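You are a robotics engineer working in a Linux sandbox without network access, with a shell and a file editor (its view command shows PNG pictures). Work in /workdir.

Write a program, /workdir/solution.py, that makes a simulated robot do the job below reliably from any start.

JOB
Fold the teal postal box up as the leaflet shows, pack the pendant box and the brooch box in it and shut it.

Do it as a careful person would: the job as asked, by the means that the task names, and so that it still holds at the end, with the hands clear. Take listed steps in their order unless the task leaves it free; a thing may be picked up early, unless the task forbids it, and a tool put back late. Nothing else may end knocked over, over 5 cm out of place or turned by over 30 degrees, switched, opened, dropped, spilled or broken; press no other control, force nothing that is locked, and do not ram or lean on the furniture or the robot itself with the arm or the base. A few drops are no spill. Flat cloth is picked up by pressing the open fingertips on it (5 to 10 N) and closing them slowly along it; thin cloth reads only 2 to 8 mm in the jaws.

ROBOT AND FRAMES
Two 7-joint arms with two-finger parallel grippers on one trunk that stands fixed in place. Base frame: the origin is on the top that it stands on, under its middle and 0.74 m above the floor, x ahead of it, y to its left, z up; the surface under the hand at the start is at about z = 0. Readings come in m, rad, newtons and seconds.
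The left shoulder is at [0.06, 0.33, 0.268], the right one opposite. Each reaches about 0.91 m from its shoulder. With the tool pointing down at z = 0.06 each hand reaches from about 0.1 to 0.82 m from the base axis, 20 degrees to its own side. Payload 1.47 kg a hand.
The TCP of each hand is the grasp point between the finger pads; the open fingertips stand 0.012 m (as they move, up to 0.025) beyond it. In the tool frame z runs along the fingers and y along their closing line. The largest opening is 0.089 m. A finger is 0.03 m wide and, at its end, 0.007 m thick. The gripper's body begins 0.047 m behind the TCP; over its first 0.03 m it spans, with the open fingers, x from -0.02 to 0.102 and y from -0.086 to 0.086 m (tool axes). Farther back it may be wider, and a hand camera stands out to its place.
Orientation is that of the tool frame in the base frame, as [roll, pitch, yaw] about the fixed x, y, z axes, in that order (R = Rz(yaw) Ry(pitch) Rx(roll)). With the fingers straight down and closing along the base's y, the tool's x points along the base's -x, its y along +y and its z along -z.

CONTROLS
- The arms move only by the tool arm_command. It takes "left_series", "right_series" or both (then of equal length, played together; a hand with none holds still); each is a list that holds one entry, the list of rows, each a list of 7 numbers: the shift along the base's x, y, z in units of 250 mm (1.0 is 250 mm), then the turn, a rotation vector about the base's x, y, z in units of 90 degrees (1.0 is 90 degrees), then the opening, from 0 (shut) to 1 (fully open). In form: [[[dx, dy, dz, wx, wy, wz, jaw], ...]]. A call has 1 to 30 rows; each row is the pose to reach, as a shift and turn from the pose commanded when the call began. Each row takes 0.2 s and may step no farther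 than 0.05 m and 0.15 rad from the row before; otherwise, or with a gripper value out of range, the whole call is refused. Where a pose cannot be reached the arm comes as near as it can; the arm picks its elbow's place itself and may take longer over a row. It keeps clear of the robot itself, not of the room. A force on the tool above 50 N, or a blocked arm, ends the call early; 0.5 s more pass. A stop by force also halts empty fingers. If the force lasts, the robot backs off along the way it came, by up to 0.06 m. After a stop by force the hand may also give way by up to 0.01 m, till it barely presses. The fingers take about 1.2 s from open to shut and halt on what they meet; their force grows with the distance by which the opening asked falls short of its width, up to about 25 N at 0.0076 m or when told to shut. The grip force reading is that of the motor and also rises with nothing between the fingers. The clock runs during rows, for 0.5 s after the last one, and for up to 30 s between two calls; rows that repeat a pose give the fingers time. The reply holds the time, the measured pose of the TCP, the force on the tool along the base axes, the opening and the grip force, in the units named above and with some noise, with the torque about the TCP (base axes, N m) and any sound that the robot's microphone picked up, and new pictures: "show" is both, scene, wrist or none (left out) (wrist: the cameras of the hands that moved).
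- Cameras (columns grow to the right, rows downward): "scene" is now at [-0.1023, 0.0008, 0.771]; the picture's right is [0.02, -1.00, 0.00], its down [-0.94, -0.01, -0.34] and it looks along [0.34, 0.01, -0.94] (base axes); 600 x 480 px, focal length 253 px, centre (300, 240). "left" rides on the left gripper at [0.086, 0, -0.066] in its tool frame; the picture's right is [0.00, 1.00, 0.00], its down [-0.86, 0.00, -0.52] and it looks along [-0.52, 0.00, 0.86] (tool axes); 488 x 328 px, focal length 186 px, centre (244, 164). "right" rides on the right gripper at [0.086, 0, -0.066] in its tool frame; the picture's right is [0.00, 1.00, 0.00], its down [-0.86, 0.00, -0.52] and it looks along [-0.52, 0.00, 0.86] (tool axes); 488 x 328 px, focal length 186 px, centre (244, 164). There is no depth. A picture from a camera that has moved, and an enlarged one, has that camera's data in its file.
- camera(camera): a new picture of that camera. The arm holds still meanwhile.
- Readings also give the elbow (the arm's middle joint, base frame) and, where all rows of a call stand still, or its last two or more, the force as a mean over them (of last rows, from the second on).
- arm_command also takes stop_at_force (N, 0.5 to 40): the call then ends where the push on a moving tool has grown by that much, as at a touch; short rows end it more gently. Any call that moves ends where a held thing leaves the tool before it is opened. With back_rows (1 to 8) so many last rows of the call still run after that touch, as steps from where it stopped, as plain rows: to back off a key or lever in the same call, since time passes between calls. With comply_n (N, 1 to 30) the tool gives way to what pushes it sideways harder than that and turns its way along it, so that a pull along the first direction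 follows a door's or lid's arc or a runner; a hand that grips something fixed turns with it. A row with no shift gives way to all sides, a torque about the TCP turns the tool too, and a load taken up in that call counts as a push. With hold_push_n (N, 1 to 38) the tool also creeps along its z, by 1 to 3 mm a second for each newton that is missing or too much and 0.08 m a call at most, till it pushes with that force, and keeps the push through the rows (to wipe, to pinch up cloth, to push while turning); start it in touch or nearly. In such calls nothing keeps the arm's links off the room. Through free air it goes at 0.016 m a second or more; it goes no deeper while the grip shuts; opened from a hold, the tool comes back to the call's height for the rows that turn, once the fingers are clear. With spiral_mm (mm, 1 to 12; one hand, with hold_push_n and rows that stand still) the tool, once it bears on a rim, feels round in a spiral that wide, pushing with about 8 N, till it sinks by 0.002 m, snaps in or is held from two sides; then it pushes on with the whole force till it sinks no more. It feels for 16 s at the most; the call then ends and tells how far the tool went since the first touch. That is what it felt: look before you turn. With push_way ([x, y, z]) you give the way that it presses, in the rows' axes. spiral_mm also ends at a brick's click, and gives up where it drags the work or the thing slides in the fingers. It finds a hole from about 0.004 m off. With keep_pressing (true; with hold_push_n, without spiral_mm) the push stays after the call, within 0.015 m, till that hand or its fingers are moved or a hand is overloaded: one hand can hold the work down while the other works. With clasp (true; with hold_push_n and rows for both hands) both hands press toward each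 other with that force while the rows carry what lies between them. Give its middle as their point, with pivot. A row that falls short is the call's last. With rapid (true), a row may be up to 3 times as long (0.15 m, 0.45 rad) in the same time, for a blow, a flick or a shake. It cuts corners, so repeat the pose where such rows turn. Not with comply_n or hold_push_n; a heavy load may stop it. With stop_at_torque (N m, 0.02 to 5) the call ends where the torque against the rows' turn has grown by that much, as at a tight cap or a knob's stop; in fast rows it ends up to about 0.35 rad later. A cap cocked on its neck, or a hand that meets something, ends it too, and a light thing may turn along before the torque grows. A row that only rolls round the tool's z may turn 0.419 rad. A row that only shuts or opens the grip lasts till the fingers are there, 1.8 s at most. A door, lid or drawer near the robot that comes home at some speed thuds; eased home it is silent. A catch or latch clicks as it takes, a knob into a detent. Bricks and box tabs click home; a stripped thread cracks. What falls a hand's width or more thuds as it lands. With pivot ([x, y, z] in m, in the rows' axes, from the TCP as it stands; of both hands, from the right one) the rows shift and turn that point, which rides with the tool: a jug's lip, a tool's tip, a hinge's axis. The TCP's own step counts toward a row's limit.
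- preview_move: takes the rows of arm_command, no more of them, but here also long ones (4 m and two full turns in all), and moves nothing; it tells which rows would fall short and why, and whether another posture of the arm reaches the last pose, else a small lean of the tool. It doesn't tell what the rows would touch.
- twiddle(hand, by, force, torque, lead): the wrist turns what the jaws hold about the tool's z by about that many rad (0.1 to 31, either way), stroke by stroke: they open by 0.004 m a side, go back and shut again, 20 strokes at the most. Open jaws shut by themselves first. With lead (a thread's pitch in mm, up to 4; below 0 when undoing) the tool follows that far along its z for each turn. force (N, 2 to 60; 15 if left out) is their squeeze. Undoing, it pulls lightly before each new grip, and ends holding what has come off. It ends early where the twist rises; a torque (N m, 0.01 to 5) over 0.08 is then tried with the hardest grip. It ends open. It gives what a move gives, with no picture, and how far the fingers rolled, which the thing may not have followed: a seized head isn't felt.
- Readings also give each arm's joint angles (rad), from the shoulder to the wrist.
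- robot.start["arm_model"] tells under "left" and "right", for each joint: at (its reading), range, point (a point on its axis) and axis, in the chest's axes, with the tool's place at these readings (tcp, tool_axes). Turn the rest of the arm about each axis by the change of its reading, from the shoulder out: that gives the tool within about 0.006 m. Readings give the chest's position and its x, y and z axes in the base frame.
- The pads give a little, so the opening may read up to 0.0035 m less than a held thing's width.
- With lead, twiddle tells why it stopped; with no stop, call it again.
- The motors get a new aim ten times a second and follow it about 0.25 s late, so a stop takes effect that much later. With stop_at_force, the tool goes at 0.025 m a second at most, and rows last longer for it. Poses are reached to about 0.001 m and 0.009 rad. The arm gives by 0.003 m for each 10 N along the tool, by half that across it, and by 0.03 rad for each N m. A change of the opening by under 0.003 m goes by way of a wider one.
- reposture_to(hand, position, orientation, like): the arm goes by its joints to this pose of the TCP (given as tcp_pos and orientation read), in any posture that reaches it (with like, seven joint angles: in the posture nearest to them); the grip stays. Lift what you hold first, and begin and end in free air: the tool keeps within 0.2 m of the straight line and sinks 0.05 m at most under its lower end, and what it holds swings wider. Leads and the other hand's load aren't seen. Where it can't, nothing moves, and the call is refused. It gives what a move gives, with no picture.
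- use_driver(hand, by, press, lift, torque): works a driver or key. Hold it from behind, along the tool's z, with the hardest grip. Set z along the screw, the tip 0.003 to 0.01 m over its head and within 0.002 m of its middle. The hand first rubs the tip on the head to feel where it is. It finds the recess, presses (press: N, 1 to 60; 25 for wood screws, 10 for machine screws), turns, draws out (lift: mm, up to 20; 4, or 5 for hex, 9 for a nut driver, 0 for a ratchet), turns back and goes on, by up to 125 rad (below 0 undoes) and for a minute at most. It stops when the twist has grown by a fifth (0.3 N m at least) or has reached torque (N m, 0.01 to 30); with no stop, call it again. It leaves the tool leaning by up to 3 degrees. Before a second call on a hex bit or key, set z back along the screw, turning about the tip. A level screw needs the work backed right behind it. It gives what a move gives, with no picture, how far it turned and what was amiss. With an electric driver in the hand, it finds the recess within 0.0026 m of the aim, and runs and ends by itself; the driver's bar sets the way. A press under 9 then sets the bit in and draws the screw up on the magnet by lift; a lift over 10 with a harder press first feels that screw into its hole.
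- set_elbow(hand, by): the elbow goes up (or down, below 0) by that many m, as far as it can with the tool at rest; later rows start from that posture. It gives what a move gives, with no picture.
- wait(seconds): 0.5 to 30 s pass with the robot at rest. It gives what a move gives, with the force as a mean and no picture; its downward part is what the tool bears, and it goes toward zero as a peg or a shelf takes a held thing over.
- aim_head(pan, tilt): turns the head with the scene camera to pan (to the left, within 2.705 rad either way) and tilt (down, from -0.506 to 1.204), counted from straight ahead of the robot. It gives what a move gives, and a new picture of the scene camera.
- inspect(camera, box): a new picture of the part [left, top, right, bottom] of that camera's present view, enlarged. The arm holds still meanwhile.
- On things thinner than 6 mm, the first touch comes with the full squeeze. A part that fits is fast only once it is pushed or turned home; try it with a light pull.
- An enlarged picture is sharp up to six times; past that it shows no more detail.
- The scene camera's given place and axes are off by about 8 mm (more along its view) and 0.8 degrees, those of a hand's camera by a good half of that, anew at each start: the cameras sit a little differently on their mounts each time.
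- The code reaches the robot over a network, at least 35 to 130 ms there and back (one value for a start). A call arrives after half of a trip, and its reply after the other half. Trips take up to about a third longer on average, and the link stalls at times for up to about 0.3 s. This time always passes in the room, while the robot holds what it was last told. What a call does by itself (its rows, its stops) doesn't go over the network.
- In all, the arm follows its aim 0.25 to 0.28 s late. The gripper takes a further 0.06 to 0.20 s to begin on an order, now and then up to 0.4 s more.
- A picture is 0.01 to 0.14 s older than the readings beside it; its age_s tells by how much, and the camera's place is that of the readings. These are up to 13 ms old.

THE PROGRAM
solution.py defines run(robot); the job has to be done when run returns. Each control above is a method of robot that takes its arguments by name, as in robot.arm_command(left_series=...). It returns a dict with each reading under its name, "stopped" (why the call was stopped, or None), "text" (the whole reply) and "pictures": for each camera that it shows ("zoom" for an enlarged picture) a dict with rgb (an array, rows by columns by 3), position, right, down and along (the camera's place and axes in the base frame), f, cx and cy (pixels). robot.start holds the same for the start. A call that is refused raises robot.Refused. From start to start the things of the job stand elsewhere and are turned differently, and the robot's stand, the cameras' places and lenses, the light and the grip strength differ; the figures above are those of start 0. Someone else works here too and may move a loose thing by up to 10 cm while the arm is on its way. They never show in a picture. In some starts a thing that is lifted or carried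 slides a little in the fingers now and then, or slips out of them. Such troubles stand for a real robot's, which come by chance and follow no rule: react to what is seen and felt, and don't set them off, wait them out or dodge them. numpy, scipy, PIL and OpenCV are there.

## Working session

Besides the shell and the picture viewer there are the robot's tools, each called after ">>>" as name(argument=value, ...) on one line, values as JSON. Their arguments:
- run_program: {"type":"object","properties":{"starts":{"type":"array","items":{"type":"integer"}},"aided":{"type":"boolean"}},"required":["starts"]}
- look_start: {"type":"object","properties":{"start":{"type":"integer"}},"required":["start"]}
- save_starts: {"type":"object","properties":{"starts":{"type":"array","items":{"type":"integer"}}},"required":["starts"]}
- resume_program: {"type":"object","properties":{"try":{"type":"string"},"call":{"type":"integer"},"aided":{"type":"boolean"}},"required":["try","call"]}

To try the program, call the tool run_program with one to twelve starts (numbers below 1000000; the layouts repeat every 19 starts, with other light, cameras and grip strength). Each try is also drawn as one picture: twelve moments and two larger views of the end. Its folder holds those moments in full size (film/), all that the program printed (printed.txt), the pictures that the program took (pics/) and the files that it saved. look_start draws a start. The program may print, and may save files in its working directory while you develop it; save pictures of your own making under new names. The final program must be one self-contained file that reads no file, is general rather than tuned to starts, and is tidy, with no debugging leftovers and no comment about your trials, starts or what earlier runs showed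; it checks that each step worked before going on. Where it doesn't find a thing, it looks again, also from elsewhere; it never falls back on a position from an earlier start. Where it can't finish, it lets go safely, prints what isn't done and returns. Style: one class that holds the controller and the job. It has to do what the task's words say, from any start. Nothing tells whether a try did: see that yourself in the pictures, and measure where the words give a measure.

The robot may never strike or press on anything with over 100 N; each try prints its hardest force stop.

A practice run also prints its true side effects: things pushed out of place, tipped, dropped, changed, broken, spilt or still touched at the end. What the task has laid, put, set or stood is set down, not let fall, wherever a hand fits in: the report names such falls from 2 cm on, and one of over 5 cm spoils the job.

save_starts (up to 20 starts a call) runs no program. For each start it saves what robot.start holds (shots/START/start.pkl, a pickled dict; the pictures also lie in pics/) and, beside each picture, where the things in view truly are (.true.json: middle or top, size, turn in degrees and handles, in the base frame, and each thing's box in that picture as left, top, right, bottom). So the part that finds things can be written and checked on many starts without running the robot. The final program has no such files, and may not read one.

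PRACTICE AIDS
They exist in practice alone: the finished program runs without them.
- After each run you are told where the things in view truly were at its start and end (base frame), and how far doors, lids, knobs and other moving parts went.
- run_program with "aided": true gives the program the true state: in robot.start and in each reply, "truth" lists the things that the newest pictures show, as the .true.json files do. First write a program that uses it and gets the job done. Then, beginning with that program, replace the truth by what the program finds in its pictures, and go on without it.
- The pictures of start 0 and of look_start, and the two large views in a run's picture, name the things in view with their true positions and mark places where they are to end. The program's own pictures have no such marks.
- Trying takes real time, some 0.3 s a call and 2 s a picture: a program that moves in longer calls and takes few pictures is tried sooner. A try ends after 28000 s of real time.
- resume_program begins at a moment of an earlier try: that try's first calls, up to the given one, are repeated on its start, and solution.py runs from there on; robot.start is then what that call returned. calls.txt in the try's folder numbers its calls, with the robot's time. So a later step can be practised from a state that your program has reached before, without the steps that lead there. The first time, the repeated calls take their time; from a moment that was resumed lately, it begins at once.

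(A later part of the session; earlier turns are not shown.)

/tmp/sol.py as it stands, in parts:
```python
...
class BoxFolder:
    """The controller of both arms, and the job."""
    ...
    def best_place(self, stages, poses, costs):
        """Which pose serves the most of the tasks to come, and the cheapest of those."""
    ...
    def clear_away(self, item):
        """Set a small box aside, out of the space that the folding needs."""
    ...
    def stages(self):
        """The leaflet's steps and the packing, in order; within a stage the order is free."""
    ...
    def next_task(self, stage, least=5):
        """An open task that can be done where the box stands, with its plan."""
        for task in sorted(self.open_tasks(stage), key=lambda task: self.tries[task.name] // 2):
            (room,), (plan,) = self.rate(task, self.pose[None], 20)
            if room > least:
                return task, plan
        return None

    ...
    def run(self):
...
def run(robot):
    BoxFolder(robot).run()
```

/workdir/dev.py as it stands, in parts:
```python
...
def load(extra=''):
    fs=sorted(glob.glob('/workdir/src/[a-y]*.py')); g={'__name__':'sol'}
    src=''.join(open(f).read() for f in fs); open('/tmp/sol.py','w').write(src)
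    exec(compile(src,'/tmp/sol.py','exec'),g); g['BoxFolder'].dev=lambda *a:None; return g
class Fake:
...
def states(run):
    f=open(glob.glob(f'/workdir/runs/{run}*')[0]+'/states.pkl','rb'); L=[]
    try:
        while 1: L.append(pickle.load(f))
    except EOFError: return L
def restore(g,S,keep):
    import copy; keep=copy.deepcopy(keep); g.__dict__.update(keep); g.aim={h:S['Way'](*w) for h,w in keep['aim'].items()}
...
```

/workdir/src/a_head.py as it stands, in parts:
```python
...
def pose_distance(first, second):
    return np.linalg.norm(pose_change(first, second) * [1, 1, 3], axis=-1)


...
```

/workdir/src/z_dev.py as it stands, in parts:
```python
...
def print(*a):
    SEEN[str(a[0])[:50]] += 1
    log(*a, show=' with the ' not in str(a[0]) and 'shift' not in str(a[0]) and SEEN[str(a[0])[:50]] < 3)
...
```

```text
truly, at the end (base frame, m): teal postal box inside top [0.251, 0.224, 0.003], turned 169.0 degrees; teal postal box wall top middle [0.263, 0.286, 0.047], turned to 82.9 degrees (shut 90.0, open 0.0); teal postal box lid middle [0.25, 0.219, 0.044], turned to 94.6 degrees (shut 90.0, open 0.0); teal postal box inner wall middle [0.263, 0.282, 0.025], turned to 96.3 degrees (shut 90.0, open 0.0); teal postal box front wall middle [0.264, 0.289, 0.024], turned to 89.4 degrees (shut 90.0, open 0.0); teal postal box left side middle [0.336, 0.209, 0.024], turned to 89.7 degrees (shut 90.0, open 0.0); teal postal box back wall middle [0.238, 0.162, 0.024], turned to 87.3 degrees (shut 90.0, open 0.0); teal postal box right side middle [0.166, 0.243, 0.024], turned to 89.5 degrees (shut 90.0, open 0.0)
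truly, parts that move: teal postal box inner wall turns from 90 (shut) to 0 (open) degrees: -0 at the start, -0 to 107.8 on the way, 96.3 at the end; teal postal box left front ear turns from 90 (shut) to 0 (open) degrees: -0 at the start, -6.1 to 158 on the way, 89.6 at the end; teal postal box wall top turns from 90 (shut) to 0 (open) degrees: -0 at the start, -0 to 106 on the way, 82.9 at the end; teal postal box front wall turns from 90 (shut) to 0 (open) degrees: -0 at the start, -0 to 90.6 on the way, 89.4 at the end; teal postal box right front ear turns from 90 (shut) to 0 (open) degrees: -0 at the start, -9.6 to 158.5 on the way, 89.6 at the end; teal postal box right side turns from 90 (shut) to 0 (open) degrees: 0 at the start, 0 to 139.1 on the way, 89.5 at the end; teal postal box left side turns from 90 (shut) to 0 (open) degrees: 0 at the start, 0 to 137.4 on the way, 89.7 at the end; teal postal box right back ear turns from 90 (shut) to 0 (open) degrees: 0 at the start, -9.6 to 169.8 on the way, 89.4 at the end
The postal box is folded, packed and shut.

start 49: the program ran to its end; ended at 1266 s after 726 calls; force stops 0; side effects: none; picture: runs/087_start49/film.png
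truly, at the start (base frame, m): teal postal box middle [0.256, 0.156, 0.002], turned -14.0 degrees; pendant box middle [0.187, -0.265, 0.009], turned 161.0 degrees; teal postal box inside top [0.257, 0.158, 0.003], turned -14.0 degrees; brooch box middle [0.012, 0.202, 0.009], turned 109.0 degrees; teal postal box right front ear middle [0.34, 0.043, 0.002], turned to -0.0 degrees (shut 90.0, open 0.0); teal postal box right side middle [0.362, 0.129, 0.002], turned to -0.0 degrees (shut 90.0, open 0.0); teal postal box front wall middle [0.235, 0.072, 0.002], turned to -0.0 degrees (shut 90.0, open 0.0); teal postal box wall top middle [0.228, 0.047, 0.002], turned to -0.0 degrees (shut 90.0, open 0.0); teal postal box inner wall middle [0.222, 0.022, 0.002], turned to -0.0 degrees (shut 90.0, open 0.0); teal postal box right back ear middle [0.383, 0.213, 0.002], turned to 0.0 degrees (shut 90.0, open 0.0); teal postal box back wall middle [0.278, 0.24, 0.002], turned to -0.0 degrees (shut 90.0, open 0.0); teal postal box lid flap middle [0.318, 0.394, 0.002], turned to 0.0 degrees (shut 90.0, open 0.0); teal postal box right lid wing middle [0.395, 0.297, 0.002], turned to 0.0 degrees (shut 90.0, open 0.0); teal postal box left front ear middle [0.129, 0.097, 0.002], turned to -0.0 degrees (shut 90.0, open 0.0); teal postal box left side middle [0.151, 0.183, 0.002], turned to 0.0 degrees (shut 90.0, open 0.0); teal postal box lid middle [0.298, 0.319, 0.002], turned to -0.0 degrees (shut 90.0, open 0.0)
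truly, at the end (base frame, m): teal postal box inside top [0.25, -0.251, 0.003], turned 28.0 degrees; teal postal box wall top middle [0.28, -0.307, 0.047], turned to 81.7 degrees (shut 90.0, open 0.0); teal postal box lid middle [0.247, -0.247, 0.045], turned to 94.2 degrees (shut 90.0, open 0.0); teal postal box inner wall middle [0.278, -0.303, 0.025], turned to 97.3 degrees (shut 90.0, open 0.0); teal postal box lid flap middle [0.276, -0.299, 0.025], turned to 85.4 degrees (shut 90.0, open 0.0); teal postal box front wall middle [0.281, -0.309, 0.024], turned to 89.4 degrees (shut 90.0, open 0.0); teal postal box right lid wing middle [0.319, -0.21, 0.028], turned to 95.3 degrees (shut 90.0, open 0.0); teal postal box right side middle [0.327, -0.212, 0.024], turned to 89.7 degrees (shut 90.0, open 0.0); teal postal box back wall middle [0.22, -0.196, 0.024], turned to 87.3 degrees (shut 90.0, open 0.0); teal postal box left side middle [0.174, -0.294, 0.024], turned to 89.4 degrees (shut 90.0, open 0.0)
truly, parts that move: teal postal box right front ear turns from 90 (shut) to 0 (open) degrees: -0 at the start, -2.6 to 160 on the way, 89.6 at the end; teal postal box right side turns from 90 (shut) to 0 (open) degrees: -0 at the start, -0 to 135.7 on the way, 89.7 at the end; teal postal box front wall turns from 90 (shut) to 0 (open) degrees: -0 at the start, -0 to 90.6 on the way, 89.4 at the end; teal postal box wall top turns from 90 (shut) to 0 (open) degrees: -0 at the start, -0 to 99.7 on the way, 81.7 at the end; teal postal box inner wall turns from 90 (shut) to 0 (open) degrees: -0 at the start, -0 to 108.1 on the way, 97.3 at the end; teal postal box right back ear turns from 90 (shut) to 0 (open) degrees: 0 at the start, -2.5 to 170 on the way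, 89.5 at the end; teal postal box back wall turns from 90 (shut) to 0 (open) degrees: -0 at the start, -0.2 to 90.6 on the way, 87.3 at the end; teal postal box lid flap turns from 90 (shut) to 0 (open) degrees: 0 at the start, 0 to 99.1 on the way, 85.4 at the end
  setback: the place for the brooch box has changed
The postal box is folded, packed and shut.

start 50: the program ran to its end; ended at 1158 s after 672 calls; force stops 0; side effects: none; picture: runs/087_start50/film.png
truly, at the start (base frame, m): teal postal box middle [0.191, -0.025, 0.002], turned 78.0 degrees; pendant box middle [0.259, -0.233, 0.009], turned -169.0 degrees; teal postal box inside top [0.19, -0.025, 0.003], turned 78.0 degrees; brooch box middle [0.243, 0.183, 0.009], turned 29.0 degrees; teal postal box right front ear middle [0.301, 0.064, 0.002], turned to -0.0 degrees (shut 90.0, open 0.0); teal postal box inner wall middle [0.327, -0.053, 0.002], turned to -0.0 degrees (shut 90.0, open 0.0); teal postal box left front ear middle [0.257, -0.15, 0.002], turned to -0.0 degrees (shut 90.0, open 0.0); teal postal box wall top middle [0.302, -0.048, 0.002], turned to -0.0 degrees (shut 90.0, open 0.0); teal postal box right side middle [0.213, 0.082, 0.002], turned to 0.0 degrees (shut 90.0, open 0.0); teal postal box front wall middle [0.276, -0.043, 0.002], turned to -0.0 degrees (shut 90.0, open 0.0); teal postal box left side middle [0.169, -0.132, 0.002], turned to 0.0 degrees (shut 90.0, open 0.0); teal postal box right back ear middle [0.129, 0.099, 0.002], turned to 0.0 degrees (shut 90.0, open 0.0)
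truly, at the end (base frame, m): teal postal box middle [0.288, -0.032, 0.002], turned 7.0 degrees; teal postal box inside top [0.288, -0.03, 0.003], turned 7.0 degrees; teal postal box wall top middle [0.296, -0.093, 0.047], turned to 82.4 degrees (shut 90.0, open 0.0); teal postal box front wall middle [0.296, -0.096, 0.024], turned to 89.4 degrees (shut 90.0, open 0.0); teal postal box inner wall middle [0.295, -0.089, 0.025], turned to 96.7 degrees (shut 90.0, open 0.0); teal postal box lid flap middle [0.295, -0.084, 0.025], turned to 85.5 degrees (shut 90.0, open 0.0); teal postal box lid middle [0.287, -0.025, 0.045], turned to 94.1 degrees (shut 90.0, open 0.0); teal postal box back wall middle [0.28, 0.033, 0.024], turned to 87.3 degrees (shut 90.0, open 0.0); teal postal box right lid wing middle [0.368, -0.017, 0.028], turned to 94.1 degrees (shut 90.0, open 0.0); teal postal box right side middle [0.374, -0.021, 0.024], turned to 89.8 degrees (shut 90.0, open 0.0); teal postal box left side middle [0.202, -0.043, 0.024], turned to 89.5 degrees (shut 90.0, open 0.0)
truly, parts that move: teal postal box right front ear turns from 90 (shut) to 0 (open) degrees: -0 at the start, -8.7 to 158.8 on the way, 89.6 at the end; teal postal box inner wall turns from 90 (shut) to 0 (open) degrees: -0 at the start, -0 to 108.6 on the way, 96.7 at the end; teal postal box left front ear turns from 90 (shut) to 0 (open) degrees: -0 at the start, -7.3 to 161.6 on the way, 89.6 at the end; teal postal box wall top turns from 90 (shut) to 0 (open) degrees: -0 at the start, -0 to 101.3 on the way, 82.4 at the end; teal postal box right side turns from 90 (shut) to 0 (open) degrees: 0 at the start, 0 to 138.6 on the way, 89.8 at the end; teal postal box front wall turns from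 90 (shut) to 0 (open) degrees: -0 at the start, -0 to 90.6 on the way, 89.4 at the end; teal postal box left side turns from 90 (shut) to 0 (open) degrees: 0 at the start, 0 to 137.9 on the way, 89.5 at the end; teal postal box right back ear turns from 90 (shut) to 0 (open) degrees: 0 at the start, -8.7 to 166.5 on the way, 89.4 at the end
The postal box is folded, packed and shut.

start 51: the program did not end by itself; ended at 147 s after 73 calls; force stops 0; side effects: none; picture: runs/087_start51/film.png
truly, at the start (base frame, m): teal postal box middle [0.193, -0.014, 0.002], turned 117.0 degrees; pendant box middle [0.266, -0.277, 0.009], turned 63.0 degrees; teal postal box inside top [0.192, -0.015, 0.003], turned 117.0 degrees; brooch box middle [0.085, 0.215, 0.009], turned -108.0 degrees; teal postal box inner wall middle [0.317, 0.048, 0.002], turned to -0.0 degrees (shut 90.0, open 0.0); teal postal box wall top middle [0.294, 0.036, 0.002], turned to -0.0 degrees (shut 90.0, open 0.0); teal postal box front wall middle [0.271, 0.025, 0.002], turned to -0.0 degrees (shut 90.0, open 0.0); teal postal box left front ear middle [0.322, -0.072, 0.002], turned to -0.0 degrees (shut 90.0, open 0.0); teal postal box right front ear middle [0.224, 0.123, 0.002], turned to -0.0 degrees (shut 90.0, open 0.0); teal postal box left side middle [0.242, -0.112, 0.002], turned to 0.0 degrees (shut 90.0, open 0.0); teal postal box left back ear middle [0.165, -0.15, 0.002], turned to 0.0 degrees (shut 90.0, open 0.0); teal postal box right side middle [0.144, 0.083, 0.002], turned to 0.0 degrees (shut 90.0, open 0.0); teal postal box back wall middle [0.116, -0.053, 0.002], turned to -0.0 degrees (shut 90.0, open 0.0)
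truly, at the end (base frame, m): teal postal box middle [0.193, -0.014, 0.002], turned 117.0 degrees; teal postal box inside top [0.192, -0.015, 0.003], turned 117.0 degrees; brooch box middle [0.299, -0.3, 0.009], turned -180.0 degrees; teal postal box left side middle [0.242, -0.112, 0.002], turned to 0.0 degrees (shut 90.0, open 0.0); teal postal box left back ear middle [0.165, -0.15, 0.002], turned to 0.0 degrees (shut 90.0, open 0.0); teal postal box left front ear middle [0.322, -0.072, 0.002], turned to -0.0 degrees (shut 90.0, open 0.0); teal postal box left lid wing middle [0.085, -0.179, 0.002], turned to 0.0 degrees (shut 90.0, open 0.0); teal postal box back wall middle [0.116, -0.053, 0.002], turned to -0.0 degrees (shut 90.0, open 0.0); teal postal box front wall middle [0.271, 0.025, 0.002], turned to -0.0 degrees (shut 90.0, open 0.0); teal postal box lid middle [0.043, -0.09, 0.002], turned to -0.0 degrees (shut 90.0, open 0.0); teal postal box wall top middle [0.294, 0.036, 0.002], turned to -0.0 degrees (shut 90.0, open 0.0); teal postal box inner wall middle [0.317, 0.048, 0.002], turned to -0.0 degrees (shut 90.0, open 0.0); teal postal box lid flap middle [-0.026, -0.125, 0.002], turned to 0.0 degrees (shut 90.0, open 0.0); teal postal box right side middle [0.144, 0.083, 0.002], turned to 0.0 degrees (shut 90.0, open 0.0); teal postal box right back ear middle [0.067, 0.044, 0.002], turned to 0.0 degrees (shut 90.0, open 0.0); teal postal box right front ear middle [0.224, 0.123, 0.002], turned to -0.0 degrees (shut 90.0, open 0.0)
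truly, parts that move: teal postal box inner wall turns from 90 (shut) to 0 (open) degrees: -0 at the start, -0 to -0 on the way, -0 at the end; teal postal box wall top turns from 90 (shut) to 0 (open) degrees: -0 at the start, -0 to -0 on the way, -0 at the end; teal postal box front wall turns from 90 (shut) to 0 (open) degrees: -0 at the start, -0 to -0 on the way, -0 at the end; teal postal box left front ear turns from 90 (shut) to 0 (open) degrees: -0 at the start, -0 to -0 on the way, -0 at the end; teal postal box right front ear turns from 90 (shut) to 0 (open) degrees: -0 at the start, -0 to -0 on the way, -0 at the end; teal postal box left side turns from 90 (shut) to 0 (open) degrees: 0 at the start, 0 to 0 on the way, 0 at the end; teal postal box left back ear turns from 90 (shut) to 0 (open) degrees: 0 at the start, 0 to 0 on the way, 0 at the end; teal postal box right side turns from 90 (shut) to 0 (open) degrees: 0 at the start, 0 to 0 on the way, 0 at the end

start 52: the program ran to its end; ended at 1175 s after 689 calls; force stops 0; side effects: none; picture: runs/087_start52/film.png
truly, at the start (base frame, m): teal postal box middle [0.236, 0.261, 0.002], turned -154.0 degrees; pendant box middle [0.492, 0.265, 0.009], turned 66.0 degrees; teal postal box inside top [0.237, 0.259, 0.003], turned -154.0 degrees; brooch box middle [0.118, -0.009, 0.009], turned -78.0 degrees; postal box leaflet middle [0.516, -0.048, 0.133], turned -140.0 degrees; teal postal box left lid wing middle [0.401, 0.151, 0.002], turned to 0.0 degrees (shut 90.0, open 0.0); teal postal box lid flap middle [0.345, 0.041, 0.002], turned to 0.0 degrees (shut 90.0, open 0.0); teal postal box lid middle [0.311, 0.11, 0.002], turned to -0.0 degrees (shut 90.0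, open 0.0); teal postal box left back ear middle [0.372, 0.232, 0.002], turned to 0.0 degrees (shut 90.0, open 0.0); teal postal box back wall middle [0.275, 0.183, 0.002], turned to -0.0 degrees (shut 90.0, open 0.0); teal postal box right lid wing middle [0.224, 0.064, 0.002], turned to 0.0 degrees (shut 90.0, open 0.0); teal postal box left side middle [0.334, 0.309, 0.002], turned to 0.0 degrees (shut 90.0, open 0.0); teal postal box right back ear middle [0.177, 0.135, 0.002], turned to 0.0 degrees (shut 90.0, open 0.0); teal postal box left front ear middle [0.294, 0.389, 0.002], turned to -0.0 degrees (shut 90.0, open 0.0); teal postal box right side middle [0.138, 0.212, 0.002], turned to 0.0 degrees (shut 90.0, open 0.0); teal postal box inner wall middle [0.175, 0.384, 0.002], turned to -0.0 degrees (shut 90.0, open 0.0)
truly, at the end (base frame, m): teal postal box inside top [0.341, 0.336, 0.003], turned 44.0 degrees; teal postal box wall top middle [0.385, 0.292, 0.047], turned to 82.2 degrees (shut 90.0, open 0.0); teal postal box lid middle [0.337, 0.34, 0.045], turned to 94.3 degrees (shut 90.0, open 0.0); teal postal box left side middle [0.28, 0.274, 0.024], turned to 89.4 degrees (shut 90.0, open 0.0); teal postal box inner wall middle [0.382, 0.294, 0.025], turned to 96.8 degrees (shut 90.0, open 0.0); teal postal box front wall middle [0.387, 0.289, 0.024], turned to 89.4 degrees (shut 90.0, open 0.0); teal postal box back wall middle [0.296, 0.382, 0.024], turned to 87.3 degrees (shut 90.0, open 0.0); teal postal box right lid wing middle [0.396, 0.395, 0.028], turned to 94.4 degrees (shut 90.0, open 0.0); teal postal box right side middle [0.404, 0.396, 0.024], turned to 89.7 degrees (shut 90.0, open 0.0); postal box leaflet middle [0.516, -0.048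, 0.133], turned -140.0 degrees
truly, parts that move: teal postal box left lid wing turns from 90 (shut) to 0 (open) degrees: 0 at the start, 0 to 170 on the way, 93.4 at the end; teal postal box lid flap turns from 90 (shut) to 0 (open) degrees: 0 at the start, 0 to 100.6 on the way, 85.3 at the end; teal postal box lid turns from 90 (shut) to 0 (open) degrees: -0 at the start, -0.3 to 94.3 on the way, 94.3 at the end; teal postal box left back ear turns from 90 (shut) to 0 (open) degrees: 0 at the start, -5.9 to 166 on the way, 89.4 at the end; teal postal box back wall turns from 90 (shut) to 0 (open) degrees: -0 at the start, -0.2 to 90.6 on the way, 87.3 at the end; teal postal box right lid wing turns from 90 (shut) to 0 (open) degrees: 0 at the start, 0 to 171.9 on the way, 94.4 at the end; teal postal box left side turns from 90 (shut) to 0 (open) degrees: 0 at the start, 0 to 137.3 on the way, 89.4 at the end; teal postal box right back ear turns from 90 (shut) to 0 (open) degrees: 0 at the start, -5.8 to 164.9 on the way, 89.4 at the end
   STOP 668 stopped in row 8 (left hand): the force on the tool changed by as much [2.4, -1.5, 1.3] [-0.7, -3.8, 20.7]
The postal box is folded, packed and shut.

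start 54: the program ran to its end; ended at 1206 s after 699 calls; force stops 0; side effects: none; picture: runs/087_start54/film.png
truly, at the start (base frame, m): teal postal box middle [0.16, 0.007, 0.002], turned -86.0 degrees; pendant box middle [0.159, 0.235, 0.009], turned 171.0 degrees; teal postal box inside top [0.161, 0.008, 0.003], turned -86.0 degrees; brooch box middle [0.346, -0.213, 0.009], turned 143.0 degrees; postal box leaflet middle [0.549, 0.012, 0.133], turned -100.0 degrees; teal postal box left lid wing middle [0.323, 0.118, 0.002], turned to 0.0 degrees (shut 90.0, open 0.0); teal postal box right lid wing middle [0.337, -0.079, 0.002], turned to 0.0 degrees (shut 90.0, open 0.0); teal postal box lid flap middle [0.404, 0.025, 0.002], turned to 0.0 degrees (shut 90.0, open 0.0); teal postal box left back ear middle [0.238, 0.122, 0.002], turned to 0.0 degrees (shut 90.0, open 0.0); teal postal box right back ear middle [0.253, -0.095, 0.002], turned to 0.0 degrees (shut 90.0, open 0.0); teal postal box lid middle [0.327, 0.02, 0.002], turned to -0.0 degrees (shut 90.0, open 0.0); teal postal box back wall middle [0.246, 0.014, 0.002], turned to -0.0 degrees (shut 90.0, open 0.0); teal postal box right side middle [0.167, -0.101, 0.002], turned to 0.0 degrees (shut 90.0, open 0.0); teal postal box left side middle [0.152, 0.116, 0.002], turned to 0.0 degrees (shut 90.0, open 0.0); teal postal box right front ear middle [0.078, -0.108, 0.002], turned to -0.0 degrees (shut 90.0, open 0.0)
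truly, at the end (base frame, m): teal postal box middle [0.291, 0.061, 0.002], turned 164.0 degrees; teal postal box inside top [0.29, 0.059, 0.003], turned 164.0 degrees; teal postal box wall top middle [0.308, 0.119, 0.047], turned to 82.0 degrees (shut 90.0, open 0.0); teal postal box front wall middle [0.309, 0.122, 0.024], turned to 89.4 degrees (shut 90.0, open 0.0); teal postal box inner wall middle [0.307, 0.116, 0.025], turned to 97.0 degrees (shut 90.0, open 0.0); teal postal box lid middle [0.289, 0.054, 0.044], turned to 94.8 degrees (shut 90.0, open 0.0); teal postal box right side middle [0.208, 0.085, 0.024], turned to 89.6 degrees (shut 90.0, open 0.0); teal postal box left lid wing middle [0.367, 0.033, 0.028], turned to 94.1 degrees (shut 90.0, open 0.0); teal postal box left side middle [0.374, 0.036, 0.024], turned to 89.6 degrees (shut 90.0, open 0.0); teal postal box back wall middle [0.272, -0.002, 0.024], turned to 87.3 degrees (shut 90.0, open 0.0); postal box leaflet middle [0.549, 0.012, 0.133], turned -100.0 degrees
truly, parts that move: teal postal box left lid wing turns from 90 (shut) to 0 (open) degrees: 0 at the start, 0 to 170.1 on the way, 94.1 at the end; teal postal box right lid wing turns from 90 (shut) to 0 (open) degrees: 0 at the start, 0 to 170.6 on the way, 94.7 at the end; teal postal box lid flap turns from 90 (shut) to 0 (open) degrees: 0 at the start, 0 to 102 on the way, 84.8 at the end; teal postal box left back ear turns from 90 (shut) to 0 (open) degrees: 0 at the start, -5.6 to 166.6 on the way, 89.4 at the end; teal postal box right back ear turns from 90 (shut) to 0 (open) degrees: 0 at the start, -8.6 to 166.7 on the way, 89.4 at the end; teal postal box lid turns from 90 (shut) to 0 (open) degrees: -0 at the start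, -0.2 to 94.9 on the way, 94.8 at the end; teal postal box back wall turns from 90 (shut) to 0 (open) degrees: -0 at the start, -0.5 to 90.6 on the way, 87.3 at the end; teal postal box right side turns from 90 (shut) to 0 (open) degrees: 0 at the start, 0 to 138.6 on the way, 89.6 at the end
  setback: the left hand was stopped: stopped in row 20 (left hand): the held thing left the tool; the commanded pose is now the measured one
The postal box is folded, packed and shut.

start 55: the program ran to its end; ended at 1109 s after 656 calls; force stops 0; side effects: none; picture: runs/087_start55/film.png
truly, at the start (base frame, m): teal postal box middle [0.237, 0.085, 0.002], turned 86.0 degrees; pendant box middle [0.043, -0.206, 0.009], turned 168.0 degrees; teal postal box inside top [0.235, 0.085, 0.003], turned 86.0 degrees; brooch box middle [0.2, 0.361, 0.009], turned 67.0 degrees; teal postal box inner wall middle [0.375, 0.077, 0.002], turned to -0.0 degrees (shut 90.0, open 0.0); teal postal box wall top middle [0.349, 0.078, 0.002], turned to -0.0 degrees (shut 90.0, open 0.0); teal postal box left front ear middle [0.319, -0.029, 0.002], turned to -0.0 degrees (shut 90.0, open 0.0); teal postal box front wall middle [0.323, 0.08, 0.002], turned to -0.0 degrees (shut 90.0, open 0.0); teal postal box right front ear middle [0.333, 0.189, 0.002], turned to -0.0 degrees (shut 90.0, open 0.0); teal postal box left side middle [0.23, -0.024, 0.002], turned to 0.0 degrees (shut 90.0, open 0.0); teal postal box right side middle [0.244, 0.194, 0.002], turned to 0.0 degrees (shut 90.0, open 0.0); teal postal box left back ear middle [0.144, -0.018, 0.002], turned to 0.0 degrees (shut 90.0, open 0.0); teal postal box back wall middle [0.15, 0.091, 0.002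], turned to -0.0 degrees (shut 90.0, open 0.0); teal postal box right back ear middle [0.158, 0.199, 0.002], turned to 0.0 degrees (shut 90.0, open 0.0)
truly, at the end (base frame, m): teal postal box middle [0.312, 0.136, 0.002], turned 177.0 degrees; teal postal box inside top [0.312, 0.135, 0.003], turned 177.0 degrees; teal postal box wall top middle [0.316, 0.197, 0.047], turned to 83.1 degrees (shut 90.0, open 0.0); teal postal box front wall middle [0.316, 0.201, 0.024], turned to 89.4 degrees (shut 90.0, open 0.0); teal postal box inner wall middle [0.316, 0.193, 0.025], turned to 96.0 degrees (shut 90.0, open 0.0); teal postal box lid middle [0.312, 0.129, 0.044], turned to 94.8 degrees (shut 90.0, open 0.0); teal postal box left lid wing middle [0.393, 0.127, 0.028], turned to 94.2 degrees (shut 90.0, open 0.0); teal postal box left side middle [0.399, 0.132, 0.024], turned to 89.6 degrees (shut 90.0, open 0.0); teal postal box right side middle [0.226, 0.141, 0.024], turned to 89.7 degrees (shut 90.0, open 0.0); teal postal box back wall middle [0.309, 0.071, 0.024], turned to 87.3 degrees (shut 90.0, open 0.0)
truly, parts that move: teal postal box inner wall turns from 90 (shut) to 0 (open) degrees: -0 at the start, -0 to 108.4 on the way, 96 at the end; teal postal box wall top turns from 90 (shut) to 0 (open) degrees: -0 at the start, -0 to 97.6 on the way, 83.1 at the end; teal postal box left front ear turns from 90 (shut) to 0 (open) degrees: -0 at the start, -7.8 to 160.5 on the way, 89.6 at the end; teal postal box front wall turns from 90 (shut) to 0 (open) degrees: -0 at the start, -0 to 90.6 on the way, 89.4 at the end; teal postal box right front ear turns from 90 (shut) to 0 (open) degrees: -0 at the start, -11.9 to 161.2 on the way, 89.6 at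 the end; teal postal box left side turns from 90 (shut) to 0 (open) degrees: 0 at the start, 0 to 138.2 on the way, 89.6 at the end; teal postal box right side turns from 90 (shut) to 0 (open) degrees: 0 at the start, 0 to 140.1 on the way, 89.7 at the end; teal postal box left back ear turns from 90 (shut) to 0 (open) degrees: 0 at the start, -7.8 to 166.5 on the way, 89.4 at the end
  setback: the fingers closed to 0 mm, not to 52 mm
The postal box is folded, packed and shut.

start 57: the program did not end by itself; ended at 84 s after 38 calls; force stops 0; side effects: none; picture: runs/087_start57/film.png
truly, at the start (base frame, m): teal postal box middle [0.156, -0.037, 0.002], turned -78.0 degrees; pendant box middle [0.247, 0.327, 0.009], turned -158.0 degrees; teal postal box inside top [0.158, -0.037, 0.003], turned -78.0 degrees; brooch box middle [0.206, -0.262, 0.009], turned -75.0 degrees; postal box leaflet middle [0.544, 0.011, 0.133], turned -98.0 degrees; teal postal box left lid wing middle [0.302, 0.096, 0.002], turned to 0.0 degrees (shut 90.0, open 0.0); teal postal box lid flap middle [0.396, 0.016, 0.002], turned to 0.0 degrees (shut 90.0, open 0.0); teal postal box lid middle [0.321, -0.001, 0.002], turned to -0.0 degrees (shut 90.0, open 0.0); teal postal box left back ear middle [0.217, 0.088, 0.002], turned to 0.0 degrees (shut 90.0, open 0.0); teal postal box back wall middle [0.241, -0.019, 0.002], turned to -0.0 degrees (shut 90.0, open 0.0); teal postal box right lid wing middle [0.345, -0.097, 0.002], turned to 0.0 degrees (shut 90.0, open 0.0); teal postal box left side middle [0.133, 0.069, 0.002], turned to 0.0 degrees (shut 90.0, open 0.0); teal postal box right back ear middle [0.264, -0.125, 0.002], turned to 0.0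 degrees (shut 90.0, open 0.0)
truly, at the end (base frame, m): teal postal box middle [0.156, -0.037, 0.002], turned -78.0 degrees; pendant box middle [0.247, 0.327, 0.009], turned -158.0 degrees; teal postal box inside top [0.158, -0.037, 0.003], turned -78.0 degrees; brooch box middle [0.206, -0.262, 0.009], turned -75.0 degrees; teal postal box right back ear middle [0.264, -0.125, 0.002], turned to 0.0 degrees (shut 90.0, open 0.0); teal postal box right lid wing middle [0.345, -0.097, 0.002], turned to 0.0 degrees (shut 90.0, open 0.0); teal postal box left lid wing middle [0.302, 0.096, 0.002], turned to 0.0 degrees (shut 90.0, open 0.0); teal postal box right side middle [0.18, -0.144, 0.002], turned to 0.0 degrees (shut 90.0, open 0.0); teal postal box left back ear middle [0.217, 0.088, 0.002], turned to 0.0 degrees (shut 90.0, open 0.0); teal postal box right front ear middle [0.093, -0.163, 0.002], turned to -0.0 degrees (shut 90.0, open 0.0); postal box leaflet middle [0.544, 0.011, 0.133], turned -98.0 degrees; teal postal box lid flap middle [0.396, 0.016, 0.002], turned to 0.0 degrees (shut 90.0, open 0.0); teal postal box back wall middle [0.241, -0.019, 0.002], turned to -0.0 degrees (shut 90.0, open 0.0); teal postal box lid middle [0.321, -0.001, 0.002], turned to -0.0 degrees (shut 90.0, open 0.0); teal postal box left side middle [0.133, 0.069, 0.002], turned to 0.0 degrees (shut 90.0, open 0.0)
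truly, parts that move: teal postal box left lid wing turns from 90 (shut) to 0 (open) degrees: 0 at the start, 0 to 0 on the way, 0 at the end; teal postal box lid flap turns from 90 (shut) to 0 (open) degrees: 0 at the start, 0 to 0 on the way, 0 at the end; teal postal box lid turns from 90 (shut) to 0 (open) degrees: -0 at the start, -0 to -0 on the way, -0 at the end; teal postal box left back ear turns from 90 (shut) to 0 (open) degrees: 0 at the start, 0 to 0 on the way, 0 at the end; teal postal box back wall turns from 90 (shut) to 0 (open) degrees: -0 at the start, -0 to -0 on the way, -0 at the end; teal postal box right lid wing turns from 90 (shut) to 0 (open) degrees: 0 at the start, 0 to 0 on the way, 0 at the end; teal postal box left side turns from 90 (shut) to 0 (open) degrees: 0 at the start, 0 to 0 on the way, 0 at the end; teal postal box right back ear turns from 90 (shut) to 0 (open) degrees: 0 at the start, 0 to 0 on the way, 0 at the end

start 59: the program ran to its end; ended at 1277 s after 725 calls; force stops 0; side effects: none; picture: runs/087_start59/film.png
truly, at the start (base frame, m): teal postal box middle [0.146, 0.003, 0.002], turned -87.0 degrees; pendant box middle [0.139, 0.24, 0.009], turned -75.0 degrees; teal postal box inside top [0.147, 0.003, 0.003], turned -87.0 degrees; brooch box middle [0.175, -0.277, 0.009], turned 39.0 degrees; postal box leaflet middle [0.547, -0.033, 0.133], turned -76.0 degrees; teal postal box left lid wing middle [0.311, 0.11, 0.002], turned to 0.0 degrees (shut 90.0, open 0.0); teal postal box lid flap middle [0.391, 0.016, 0.002], turned to 0.0 degrees (shut 90.0, open 0.0); teal postal box right lid wing middle [0.321, -0.087, 0.002], turned to 0.0 degrees (shut 90.0, open 0.0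); teal postal box lid middle [0.314, 0.012, 0.002], turned to -0.0 degrees (shut 90.0, open 0.0); teal postal box left back ear middle [0.226, 0.116, 0.002], turned to 0.0 degrees (shut 90.0, open 0.0); teal postal box right back ear middle [0.237, -0.101, 0.002], turned to 0.0 degrees (shut 90.0, open 0.0); teal postal box back wall middle [0.232, 0.008, 0.002], turned to -0.0 degrees (shut 90.0, open 0.0); teal postal box left side middle [0.14, 0.112, 0.002], turned to 0.0 degrees (shut 90.0, open 0.0); teal postal box right side middle [0.151, -0.106, 0.002], turned to 0.0 degrees (shut 90.0, open 0.0); teal postal box left front ear middle [0.051, 0.107, 0.002], turned to -0.0 degrees (shut 90.0, open 0.0)
truly, at the end (base frame, m): teal postal box middle [0.293, 0.053, 0.002], turned 162.0 degrees; teal postal box inside top [0.292, 0.051, 0.003], turned 162.0 degrees; teal postal box wall top middle [0.312, 0.111, 0.047], turned to 85.2 degrees (shut 90.0, open 0.0); teal postal box front wall middle [0.313, 0.114, 0.024], turned to 89.4 degrees (shut 90.0, open 0.0); teal postal box inner wall middle [0.31, 0.107, 0.025], turned to 93.9 degrees (shut 90.0, open 0.0); teal postal box lid middle [0.291, 0.046, 0.045], turned to 94.4 degrees (shut 90.0, open 0.0); teal postal box right side middle [0.21, 0.079, 0.024], turned to 89.6 degrees (shut 90.0, open 0.0); teal postal box left lid wing middle [0.368, 0.023, 0.028], turned to 94.8 degrees (shut 90.0, open 0.0); teal postal box left side middle [0.376, 0.026, 0.024], turned to 89.5 degrees (shut 90.0, open 0.0); postal box leaflet middle [0.547, -0.033, 0.133], turned -76.0 degrees; teal postal box back wall middle [0.273, -0.009, 0.024], turned to 87.3 degrees (shut 90.0, open 0.0)
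truly, parts that move: teal postal box left lid wing turns from 90 (shut) to 0 (open) degrees: 0 at the start, 0 to 171 on the way, 94.8 at the end; teal postal box lid flap turns from 90 (shut) to 0 (open) degrees: 0 at the start, 0 to 95 on the way, 85.2 at the end; teal postal box right lid wing turns from 90 (shut) to 0 (open) degrees: 0 at the start, 0 to 170.2 on the way, 94.8 at the end; teal postal box lid turns from 90 (shut) to 0 (open) degrees: -0 at the start, -0.1 to 94.5 on the way, 94.4 at the end; teal postal box left back ear turns from 90 (shut) to 0 (open) degrees: 0 at the start, -4 to 167.1 on the way, 89.4 at the end; teal postal box right back ear turns from 90 (shut) to 0 (open) degrees: 0 at the start, -8.7 to 169.8 on the way, 89.4 at the end; teal postal box back wall turns from 90 (shut) to 0 (open) degrees: -0 at the start, -0.3 to 90.6 on the way, 87.3 at the end; teal postal box left side turns from 90 (shut) to 0 (open) degrees: 0 at the start, 0 to 136.4 on the way, 89.5 at the end
The postal box is folded, packed and shut.
```

```bash
cd /workdir; for r in 087_start51 087_start57; do echo == $r; ls runs/$r; cat runs/$r/printed.txt | tail -20; tail -12 runs/$r/log.txt; tail -5 runs/$r/calls.txt | cut -c1-200; done
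```

```text
== 087_start51
calls.txt
film
film.png
log.txt
pics
printed.txt
solution.py
states.pkl
trace.txt
   [1] calib1 q0.93 181,-26,116 err -5.0 15.8 -1.3
   [1] postal  q0.93 181,-26,116 err -5.0 15.8 -1.3
   [1] pendant q0.77 253,-290,62 err -13.5 -12.6 -1.4
   [1] brooch  q1.00 78,207,-19 err -7.1 -8.0 -1.1
   [36] calib3 q0.90 194,-15,116 err -0.9 -0.5 -0.5
   [37] pendant q0.77 268,-278,62 err 2.1 -0.5 -1.4
   [43] pendant q1.00 266,-277,63 err 0.3 0.2 -0.2
   [55] pendant q1.00 350,452,45 err 0.5 0.6 0.1
   [56] brooch  q1.00 87,216,-18 err 2.1 1.2 -0.4
   LEAFLET 58 [-177.  -66.   93.] est err [1.7 6.7] 0.6
   [61] brooch  q1.00 86,215,-18 err 1.3 -0.3 0.4
   [73] brooch  q1.00 301,-301,-90 err 2.0 -0.6 0.2
69 142.2 s arm_command
70 143.3 s arm_command
71 145.3 s arm_command
72 146.6 s arm_command
73 146.7 s camera
== 087_start57
calls.txt
film
film.png
log.txt
pics
printed.txt
solution.py
states.pkl
trace.txt
   [1] calib1 q0.91 152,-37,-78 err -0.4 -4.1 0.4
   [1] postal  q0.90 152,-37,-78 err -0.4 -4.1 0.4
   [1] pendant q0.99 245,331,21 err -1.8 4.4 -1.0
   [1] brooch  q0.99 202,-265,13 err -4.1 -2.7 -2.5
   LEAFLET 2 [544.  11. -98.] est err [ 7.2 -0.9] -0.3
   [37] calib3 q0.89 156,-37,-77 err 0.1 -0.2 0.9
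   [38] pendant q1.00 247,332,21 err 0.1 5.0 -1.5
34 72.9 s reposture_to
35 74.7 s reposture_to
36 76.5 s reposture_to
37 76.5 s camera
38 84.3 s camera
```

```bash
cd /workdir && for r in runs/087_*; do echo == $r; grep -E "LEAFLET|tight|calib|setback|STOP|!" $r/log.txt | grep -v click | cut -c1-150 | head -14; done
```

```text
== runs/087_start45
   [1] calib1 q0.94 169,-37,109 err -3.0 -0.0 -0.4
   [36] calib3 q0.88 169,-35,109 err -0.3 -0.1 -0.1
   STOP 352 stopped in row 1 (left hand): the held thing left the tool; the comman [1.1, -0.3, -0.3] [0.0, -0.1, -0.1]
   STOP 354 stopped in row 5 (left hand): the held thing left the tool; the comman [0.6, -0.3, 0.7] [0.2, 0.0, 1.1]
   STOP 379 stopped in row 6 (right hand): the held thing left the tool; the comma [-2.1, 5.1, 27.7] [-1.5, 1.1, 2.0]
   LEAFLET 442 [-225.  -69.   93.] est err [4.9 3.7] 0.6
== runs/087_start46
   [1] calib1 q0.97 128,16,91 err 1.1 8.8 0.2
   [41] calib3 q0.89 138,15,91 err -0.4 -0.6 0.3
   STOP 355 stopped in row 1 (right hand): the held thing left the tool; the comma [-0.5, -0.5, -0.2] [-0.4, -0.5, -0.2]
   STOP 380 stopped in row 3 (left hand): the held thing left the tool; the comman [-2.0, -2.7, 0.9] [-1.9, -5.0, 26.7]
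   LEAFLET 401 [-236.   38.   74.] est err [-3.   5.9] 0.9
   STOP 617 stopped in row 1 (left hand): the held thing left the tool; the comman [-0.4, -0.9, 0.4] [0.8, 0.2, 0.0]
== runs/087_start47
   [1] calib1 q0.89 101,165,246 err -2.7 1.0 -0.3
   LEAFLET 2 [500. 141. -83.] est err [1.7 6.5] 1.4
   [35] calib3 q0.89 99,164,246 err -0.1 -0.7 -0.5
   STOP 127 stopped in row 5 (right hand): the held thing left the tool; the comma [-0.4, 0.1, -0.6] [-0.4, 1.9, 2.7]
   LEAFLET 129 [503. 141. -82.] est err [5.6 0.1] 0.4
== runs/087_start48
   [1] calib1 q0.90 183,-12,77 err 6.5 -2.7 1.3
   [42] calib3 q0.87 179,-18,77 err -0.2 -0.2 0.6
   LEAFLET 435 [-248.   31.   93.] est err [-4.4  6.1] 1.4
== runs/087_start49
   [1] calib1 q0.90 250,163,346 err -7.6 4.6 0.4
   [37] calib3 q0.88 257,156,-14 err 0.7 0.3 -0.1
   STOP 81 stopped in row 7 (right hand): the held thing left the tool; the comma [0.4, 0.5, 3.2] [-0.8, -0.6, 2.8]
   STOP 265 stopped in row 1 (left hand): the held thing left the tool; the comman [0.0, -0.2, 0.7] [-0.5, -0.5, -0.2]
   STOP 331 stopped in row 24 (left hand): the held thing left the tool; the comma [-1.3, 0.6, 2.9] [1.4, -3.7, 28.5]
   LEAFLET 435 [-262.   38.   98.] est err [-4.5  5.9] 0.9
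  setback: the place for the brooch box has changed
   STOP 709 stopped in row 4 (left hand): the held thing left the tool; the comman [2.3, -1.6, 1.7] [-0.6, -0.2, 20.9]
== runs/087_start50
   [1] calib1 q0.93 192,-27,78 err -1.5 -0.6 0.2
   [38] calib3 q0.88 191,-25,79 err -0.4 0.6 0.5
   STOP 375 stopped in row 24 (right hand): the held thing left the tool; the comm [-4.1, 4.9, 27.6] [1.3, -0.8, -0.2]
   STOP 378 stopped in row 6 (right hand): the held thing left the tool; the comma [-3.6, 4.8, 27.7] [1.6, 1.9, 1.9]
   STOP 453 stopped in row 6 (right hand): the held thing left the tool; the comma [-0.7, 1.5, 4.4] [-2.5, 0.9, 1.9]
   LEAFLET 461 [-203.  -48.   89.] est err [4.6 6. ] 0.1
== runs/087_start51
   [1] calib1 q0.93 181,-26,116 err -5.0 15.8 -1.3
   [36] calib3 q0.90 194,-15,116 err -0.9 -0.5 -0.5
   LEAFLET 58 [-177.  -66.   93.] est err [1.7 6.7] 0.6
== runs/087_start52
   [1] calib1 q0.95 234,265,207 err 0.1 -4.7 1.0
   LEAFLET 2 [ 516.  -48. -140.] est err [ 3.2 -0.2] 0.8
   [39] calib3 q0.91 237,260,206 err -0.2 0.2 0.1
   STOP 368 stopped in row 24 (left hand): the held thing left the tool; the comma [0.6, 1.2, 0.7] [-4.3, -6.6, 26.8]
   STOP 371 stopped in row 3 (left hand): the held thing left the tool; the comman [-0.7, -2.0, 1.8] [-4.3, -6.8, 26.9]
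   STOP 668 stopped in row 8 (left hand): the force on the tool changed by as much [2.4, -1.5, 1.3] [-0.7, -3.8, 20.7]
== runs/087_start54
   [1] calib1 q0.96 161,11,274 err -3.3 2.0 -0.1
   LEAFLET 2 [ 549.   12. -100.] est err [1.5 2.9] 1.6
   [37] calib3 q0.91 159,8,-86 err -0.5 -0.1 0.1
   STOP 46 stopped in row 20 (left hand): the held thing left the tool; the comma [0.5, -0.2, -0.1] [-0.3, -0.1, 0.3]
  setback: the left hand was stopped: stopped in row 20 (left hand): the held thing left the tool; the commanded pose is now the measured one
   STOP 381 stopped in row 5 (left hand): the held thing left the tool; the comman [1.6, 3.2, 0.1] [-4.6, -3.6, 27.5]
   STOP 682 stopped in row 4 (right hand): the held thing left the tool; the comma [-2.5, 3.2, 20.3] [0.6, 2.5, 0.4]
== runs/087_start55
   [1] calib1 q0.93 238,96,86 err 11.0 -0.6 0.4
   [38] calib3 q0.91 236,86,86 err 0.5 0.6 0.5
   LEAFLET 44 [-204.   70.   92.] est err [2.  7.6] 0.7
  setback: the fingers closed to 0 mm, not to 52 mm
   STOP 126 stopped in row 1 (left hand): the held thing left the tool; the comman [0.5, 0.3, -0.4] [-0.5, 0.1, 0.1]
   STOP 350 stopped in row 24 (left hand): the held thing left the tool; the comma [-1.0, 0.1, 3.7] [-2.5, -5.1, 26.1]
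   STOP 470 stopped in row 1 (right hand): the held thing left the tool; the comma [1.2, 0.6, 0.8] [0.6, -0.3, -0.2]
== runs/087_start57
   [1] calib1 q0.91 152,-37,-78 err -0.4 -4.1 0.4
   LEAFLET 2 [544.  11. -98.] est err [ 7.2 -0.9] -0.3
   [37] calib3 q0.89 156,-37,-77 err 0.1 -0.2 0.9
== runs/087_start59
   [1] calib1 q0.89 148,-2,272 err 5.3 2.1 -1.1
   LEAFLET 2 [547. -33. -76.] est err [12.1  1.8] -0.3
   [36] calib3 q0.88 145,3,273 err -0.1 -0.7 -0.2
   STOP 389 stopped in row 5 (left hand): the held thing left the tool; the comman [1.3, 3.1, -0.4] [-2.6, -5.8, 27.3]
   STOP 543 stopped in row 1 (left hand): the held thing left the tool; the comman [0.2, -0.8, 0.1] [0.2, 0.4, 0.3]
   STOP 601 stopped in row 1 (left hand): the held thing left the tool; the comman [-0.8, -0.7, 0.7] [0.6, -0.3, -0.3]
```

```bash
cd /workdir && free -m; cat /sys/fs/cgroup/memory.max /sys/fs/cgroup/memory.peak /sys/fs/cgroup/memory.events 2>/dev/null; dmesg 2>/dev/null | tail -5; ls -la --time-style=full-iso runs/087_start57 runs/087_start51 runs/087_start59 | cut -c24-; df -h /workdir /tmp | cat; du -sh runs
```

```text
               total        used        free      shared  buff/cache   available
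Mem:            3987         376        3509          13         346        3610
Swap:              0           0           0


ent    4096 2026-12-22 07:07:50.792863557 +0000 .
ent    4096 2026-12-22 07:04:49.572871695 +0000 ..
ent    1584 1970-01-01 00:00:00.000000000 +0000 calls.txt
ent    4096 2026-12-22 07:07:50.220863582 +0000 film
ent 1413210 1970-01-01 00:00:00.000000000 +0000 film.png
ent     620 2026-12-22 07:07:38.524864108 +0000 log.txt
ent    4096 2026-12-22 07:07:38.145421435 +0000 pics
ent       0 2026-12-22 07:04:14.267381308 +0000 printed.txt
ent  112852 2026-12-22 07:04:13.927375516 +0000 solution.py
ent   48724 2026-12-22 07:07:38.496864109 +0000 states.pkl
ent    2462 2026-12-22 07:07:37.360864160 +0000 trace.txt



ent    4096 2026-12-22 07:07:49.840863599 +0000 .
ent    4096 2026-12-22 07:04:49.572871695 +0000 ..
ent     806 1970-01-01 00:00:00.000000000 +0000 calls.txt
ent    4096 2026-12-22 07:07:49.444863617 +0000 film
ent 1317268 1970-01-01 00:00:00.000000000 +0000 film.png
ent     358 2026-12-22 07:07:34.144864304 +0000 log.txt
ent    4096 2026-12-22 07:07:33.399932953 +0000 pics
ent       0 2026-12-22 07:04:30.348872558 +0000 printed.txt
ent  112852 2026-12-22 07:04:29.994442703 +0000 solution.py
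ent   20915 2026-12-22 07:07:34.120864305 +0000 states.pkl
ent       0 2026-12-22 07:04:31.232872519 +0000 trace.txt



ent    4096 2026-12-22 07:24:52.092817691 +0000 .
ent    4096 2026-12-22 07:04:49.572871695 +0000 ..
ent   16283 1970-01-01 00:00:00.000000000 +0000 calls.txt
ent    4096 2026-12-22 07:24:52.036817694 +0000 film
ent 1330567 1970-01-01 00:00:00.000000000 +0000 film.png
ent    6192 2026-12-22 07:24:14.568819376 +0000 log.txt
ent   20480 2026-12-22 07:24:11.372021338 +0000 pics
ent      43 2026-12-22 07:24:14.568819376 +0000 printed.txt
ent  112852 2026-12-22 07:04:15.506803935 +0000 solution.py
ent  483166 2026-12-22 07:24:11.448819517 +0000 states.pkl
ent   34118 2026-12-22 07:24:09.737632065 +0000 trace.txt
Filesystem      Size  Used Avail Use% Mounted on
/dev/vda        252G  5.8G   76G   8% /
/dev/vda        252G  5.8G   76G   8% /
4.1G	runs
```

```bash
cd /workdir && export OMP_NUM_THREADS=1 && cat > t30.py <<'EOF'
from dev import *; import tracemalloc, resource
S=load(); globals().update({k:v for k,v in S.items() if not k.startswith('__')})
def setup(run):
    g=BoxFolder(Fake(int(run.split('start')[1])%19))
    keep=states(run)[-1][0]; restore(g,S,keep); return g
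def timed(name,f):
    tracemalloc.start(); t=time.time()
    try: r=f()
    except Setback as e: r=e
    print(name,'%.1fs'%(time.time()-t),'peak MB',tracemalloc.get_traced_memory()[1]>>20,'rss',resource.getrusage(0).ru_maxrss>>10,flush=True); tracemalloc.stop(); return r
class Stop(Setback): pass
def stop(*a,**k): raise Stop()
g=setup('087_start57'); g.look=lambda *a,**k:0; g.call=stop; print(g.poses)
timed('clear',lambda:g.clear_away('pendant box'))
g=setup('087_start51'); g.look=lambda *a,**k:0; g.call=stop; print(g.poses)
g.poses['brooch box']=np.array([301,-301,-90.])
st=g.stages()
print(timed('next',lambda:g.next_task(st[0])) is None)
poses,grips,graph=timed('map',g.carry_map)
here = pose_distance(poses, g.pose).argmin()
print(timed('best',lambda:g.best_place(st, poses, dijkstra(graph, False, here)[:len(poses)])))
EOF
python t30.py
```

```text
{'postal box': array([156.2, -37.2, -77.1]), 'pendant box': array([245.2, 331.4,  21. ]), 'brooch box': array([ 201.9, -264.7,   12.5])}
clear 3.0s peak MB 667 rss 815
{'postal box': array([194.1, -15.1, 116.5]), 'pendant box': array([349.5, 451.6,  45.1]), 'brooch box': array([ 300., -300.,  -90.])}
next 0.7s peak MB 0 rss 815
False
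map 3.8s peak MB 97 rss 815
best 25.8s peak MB 144 rss 815
608
```

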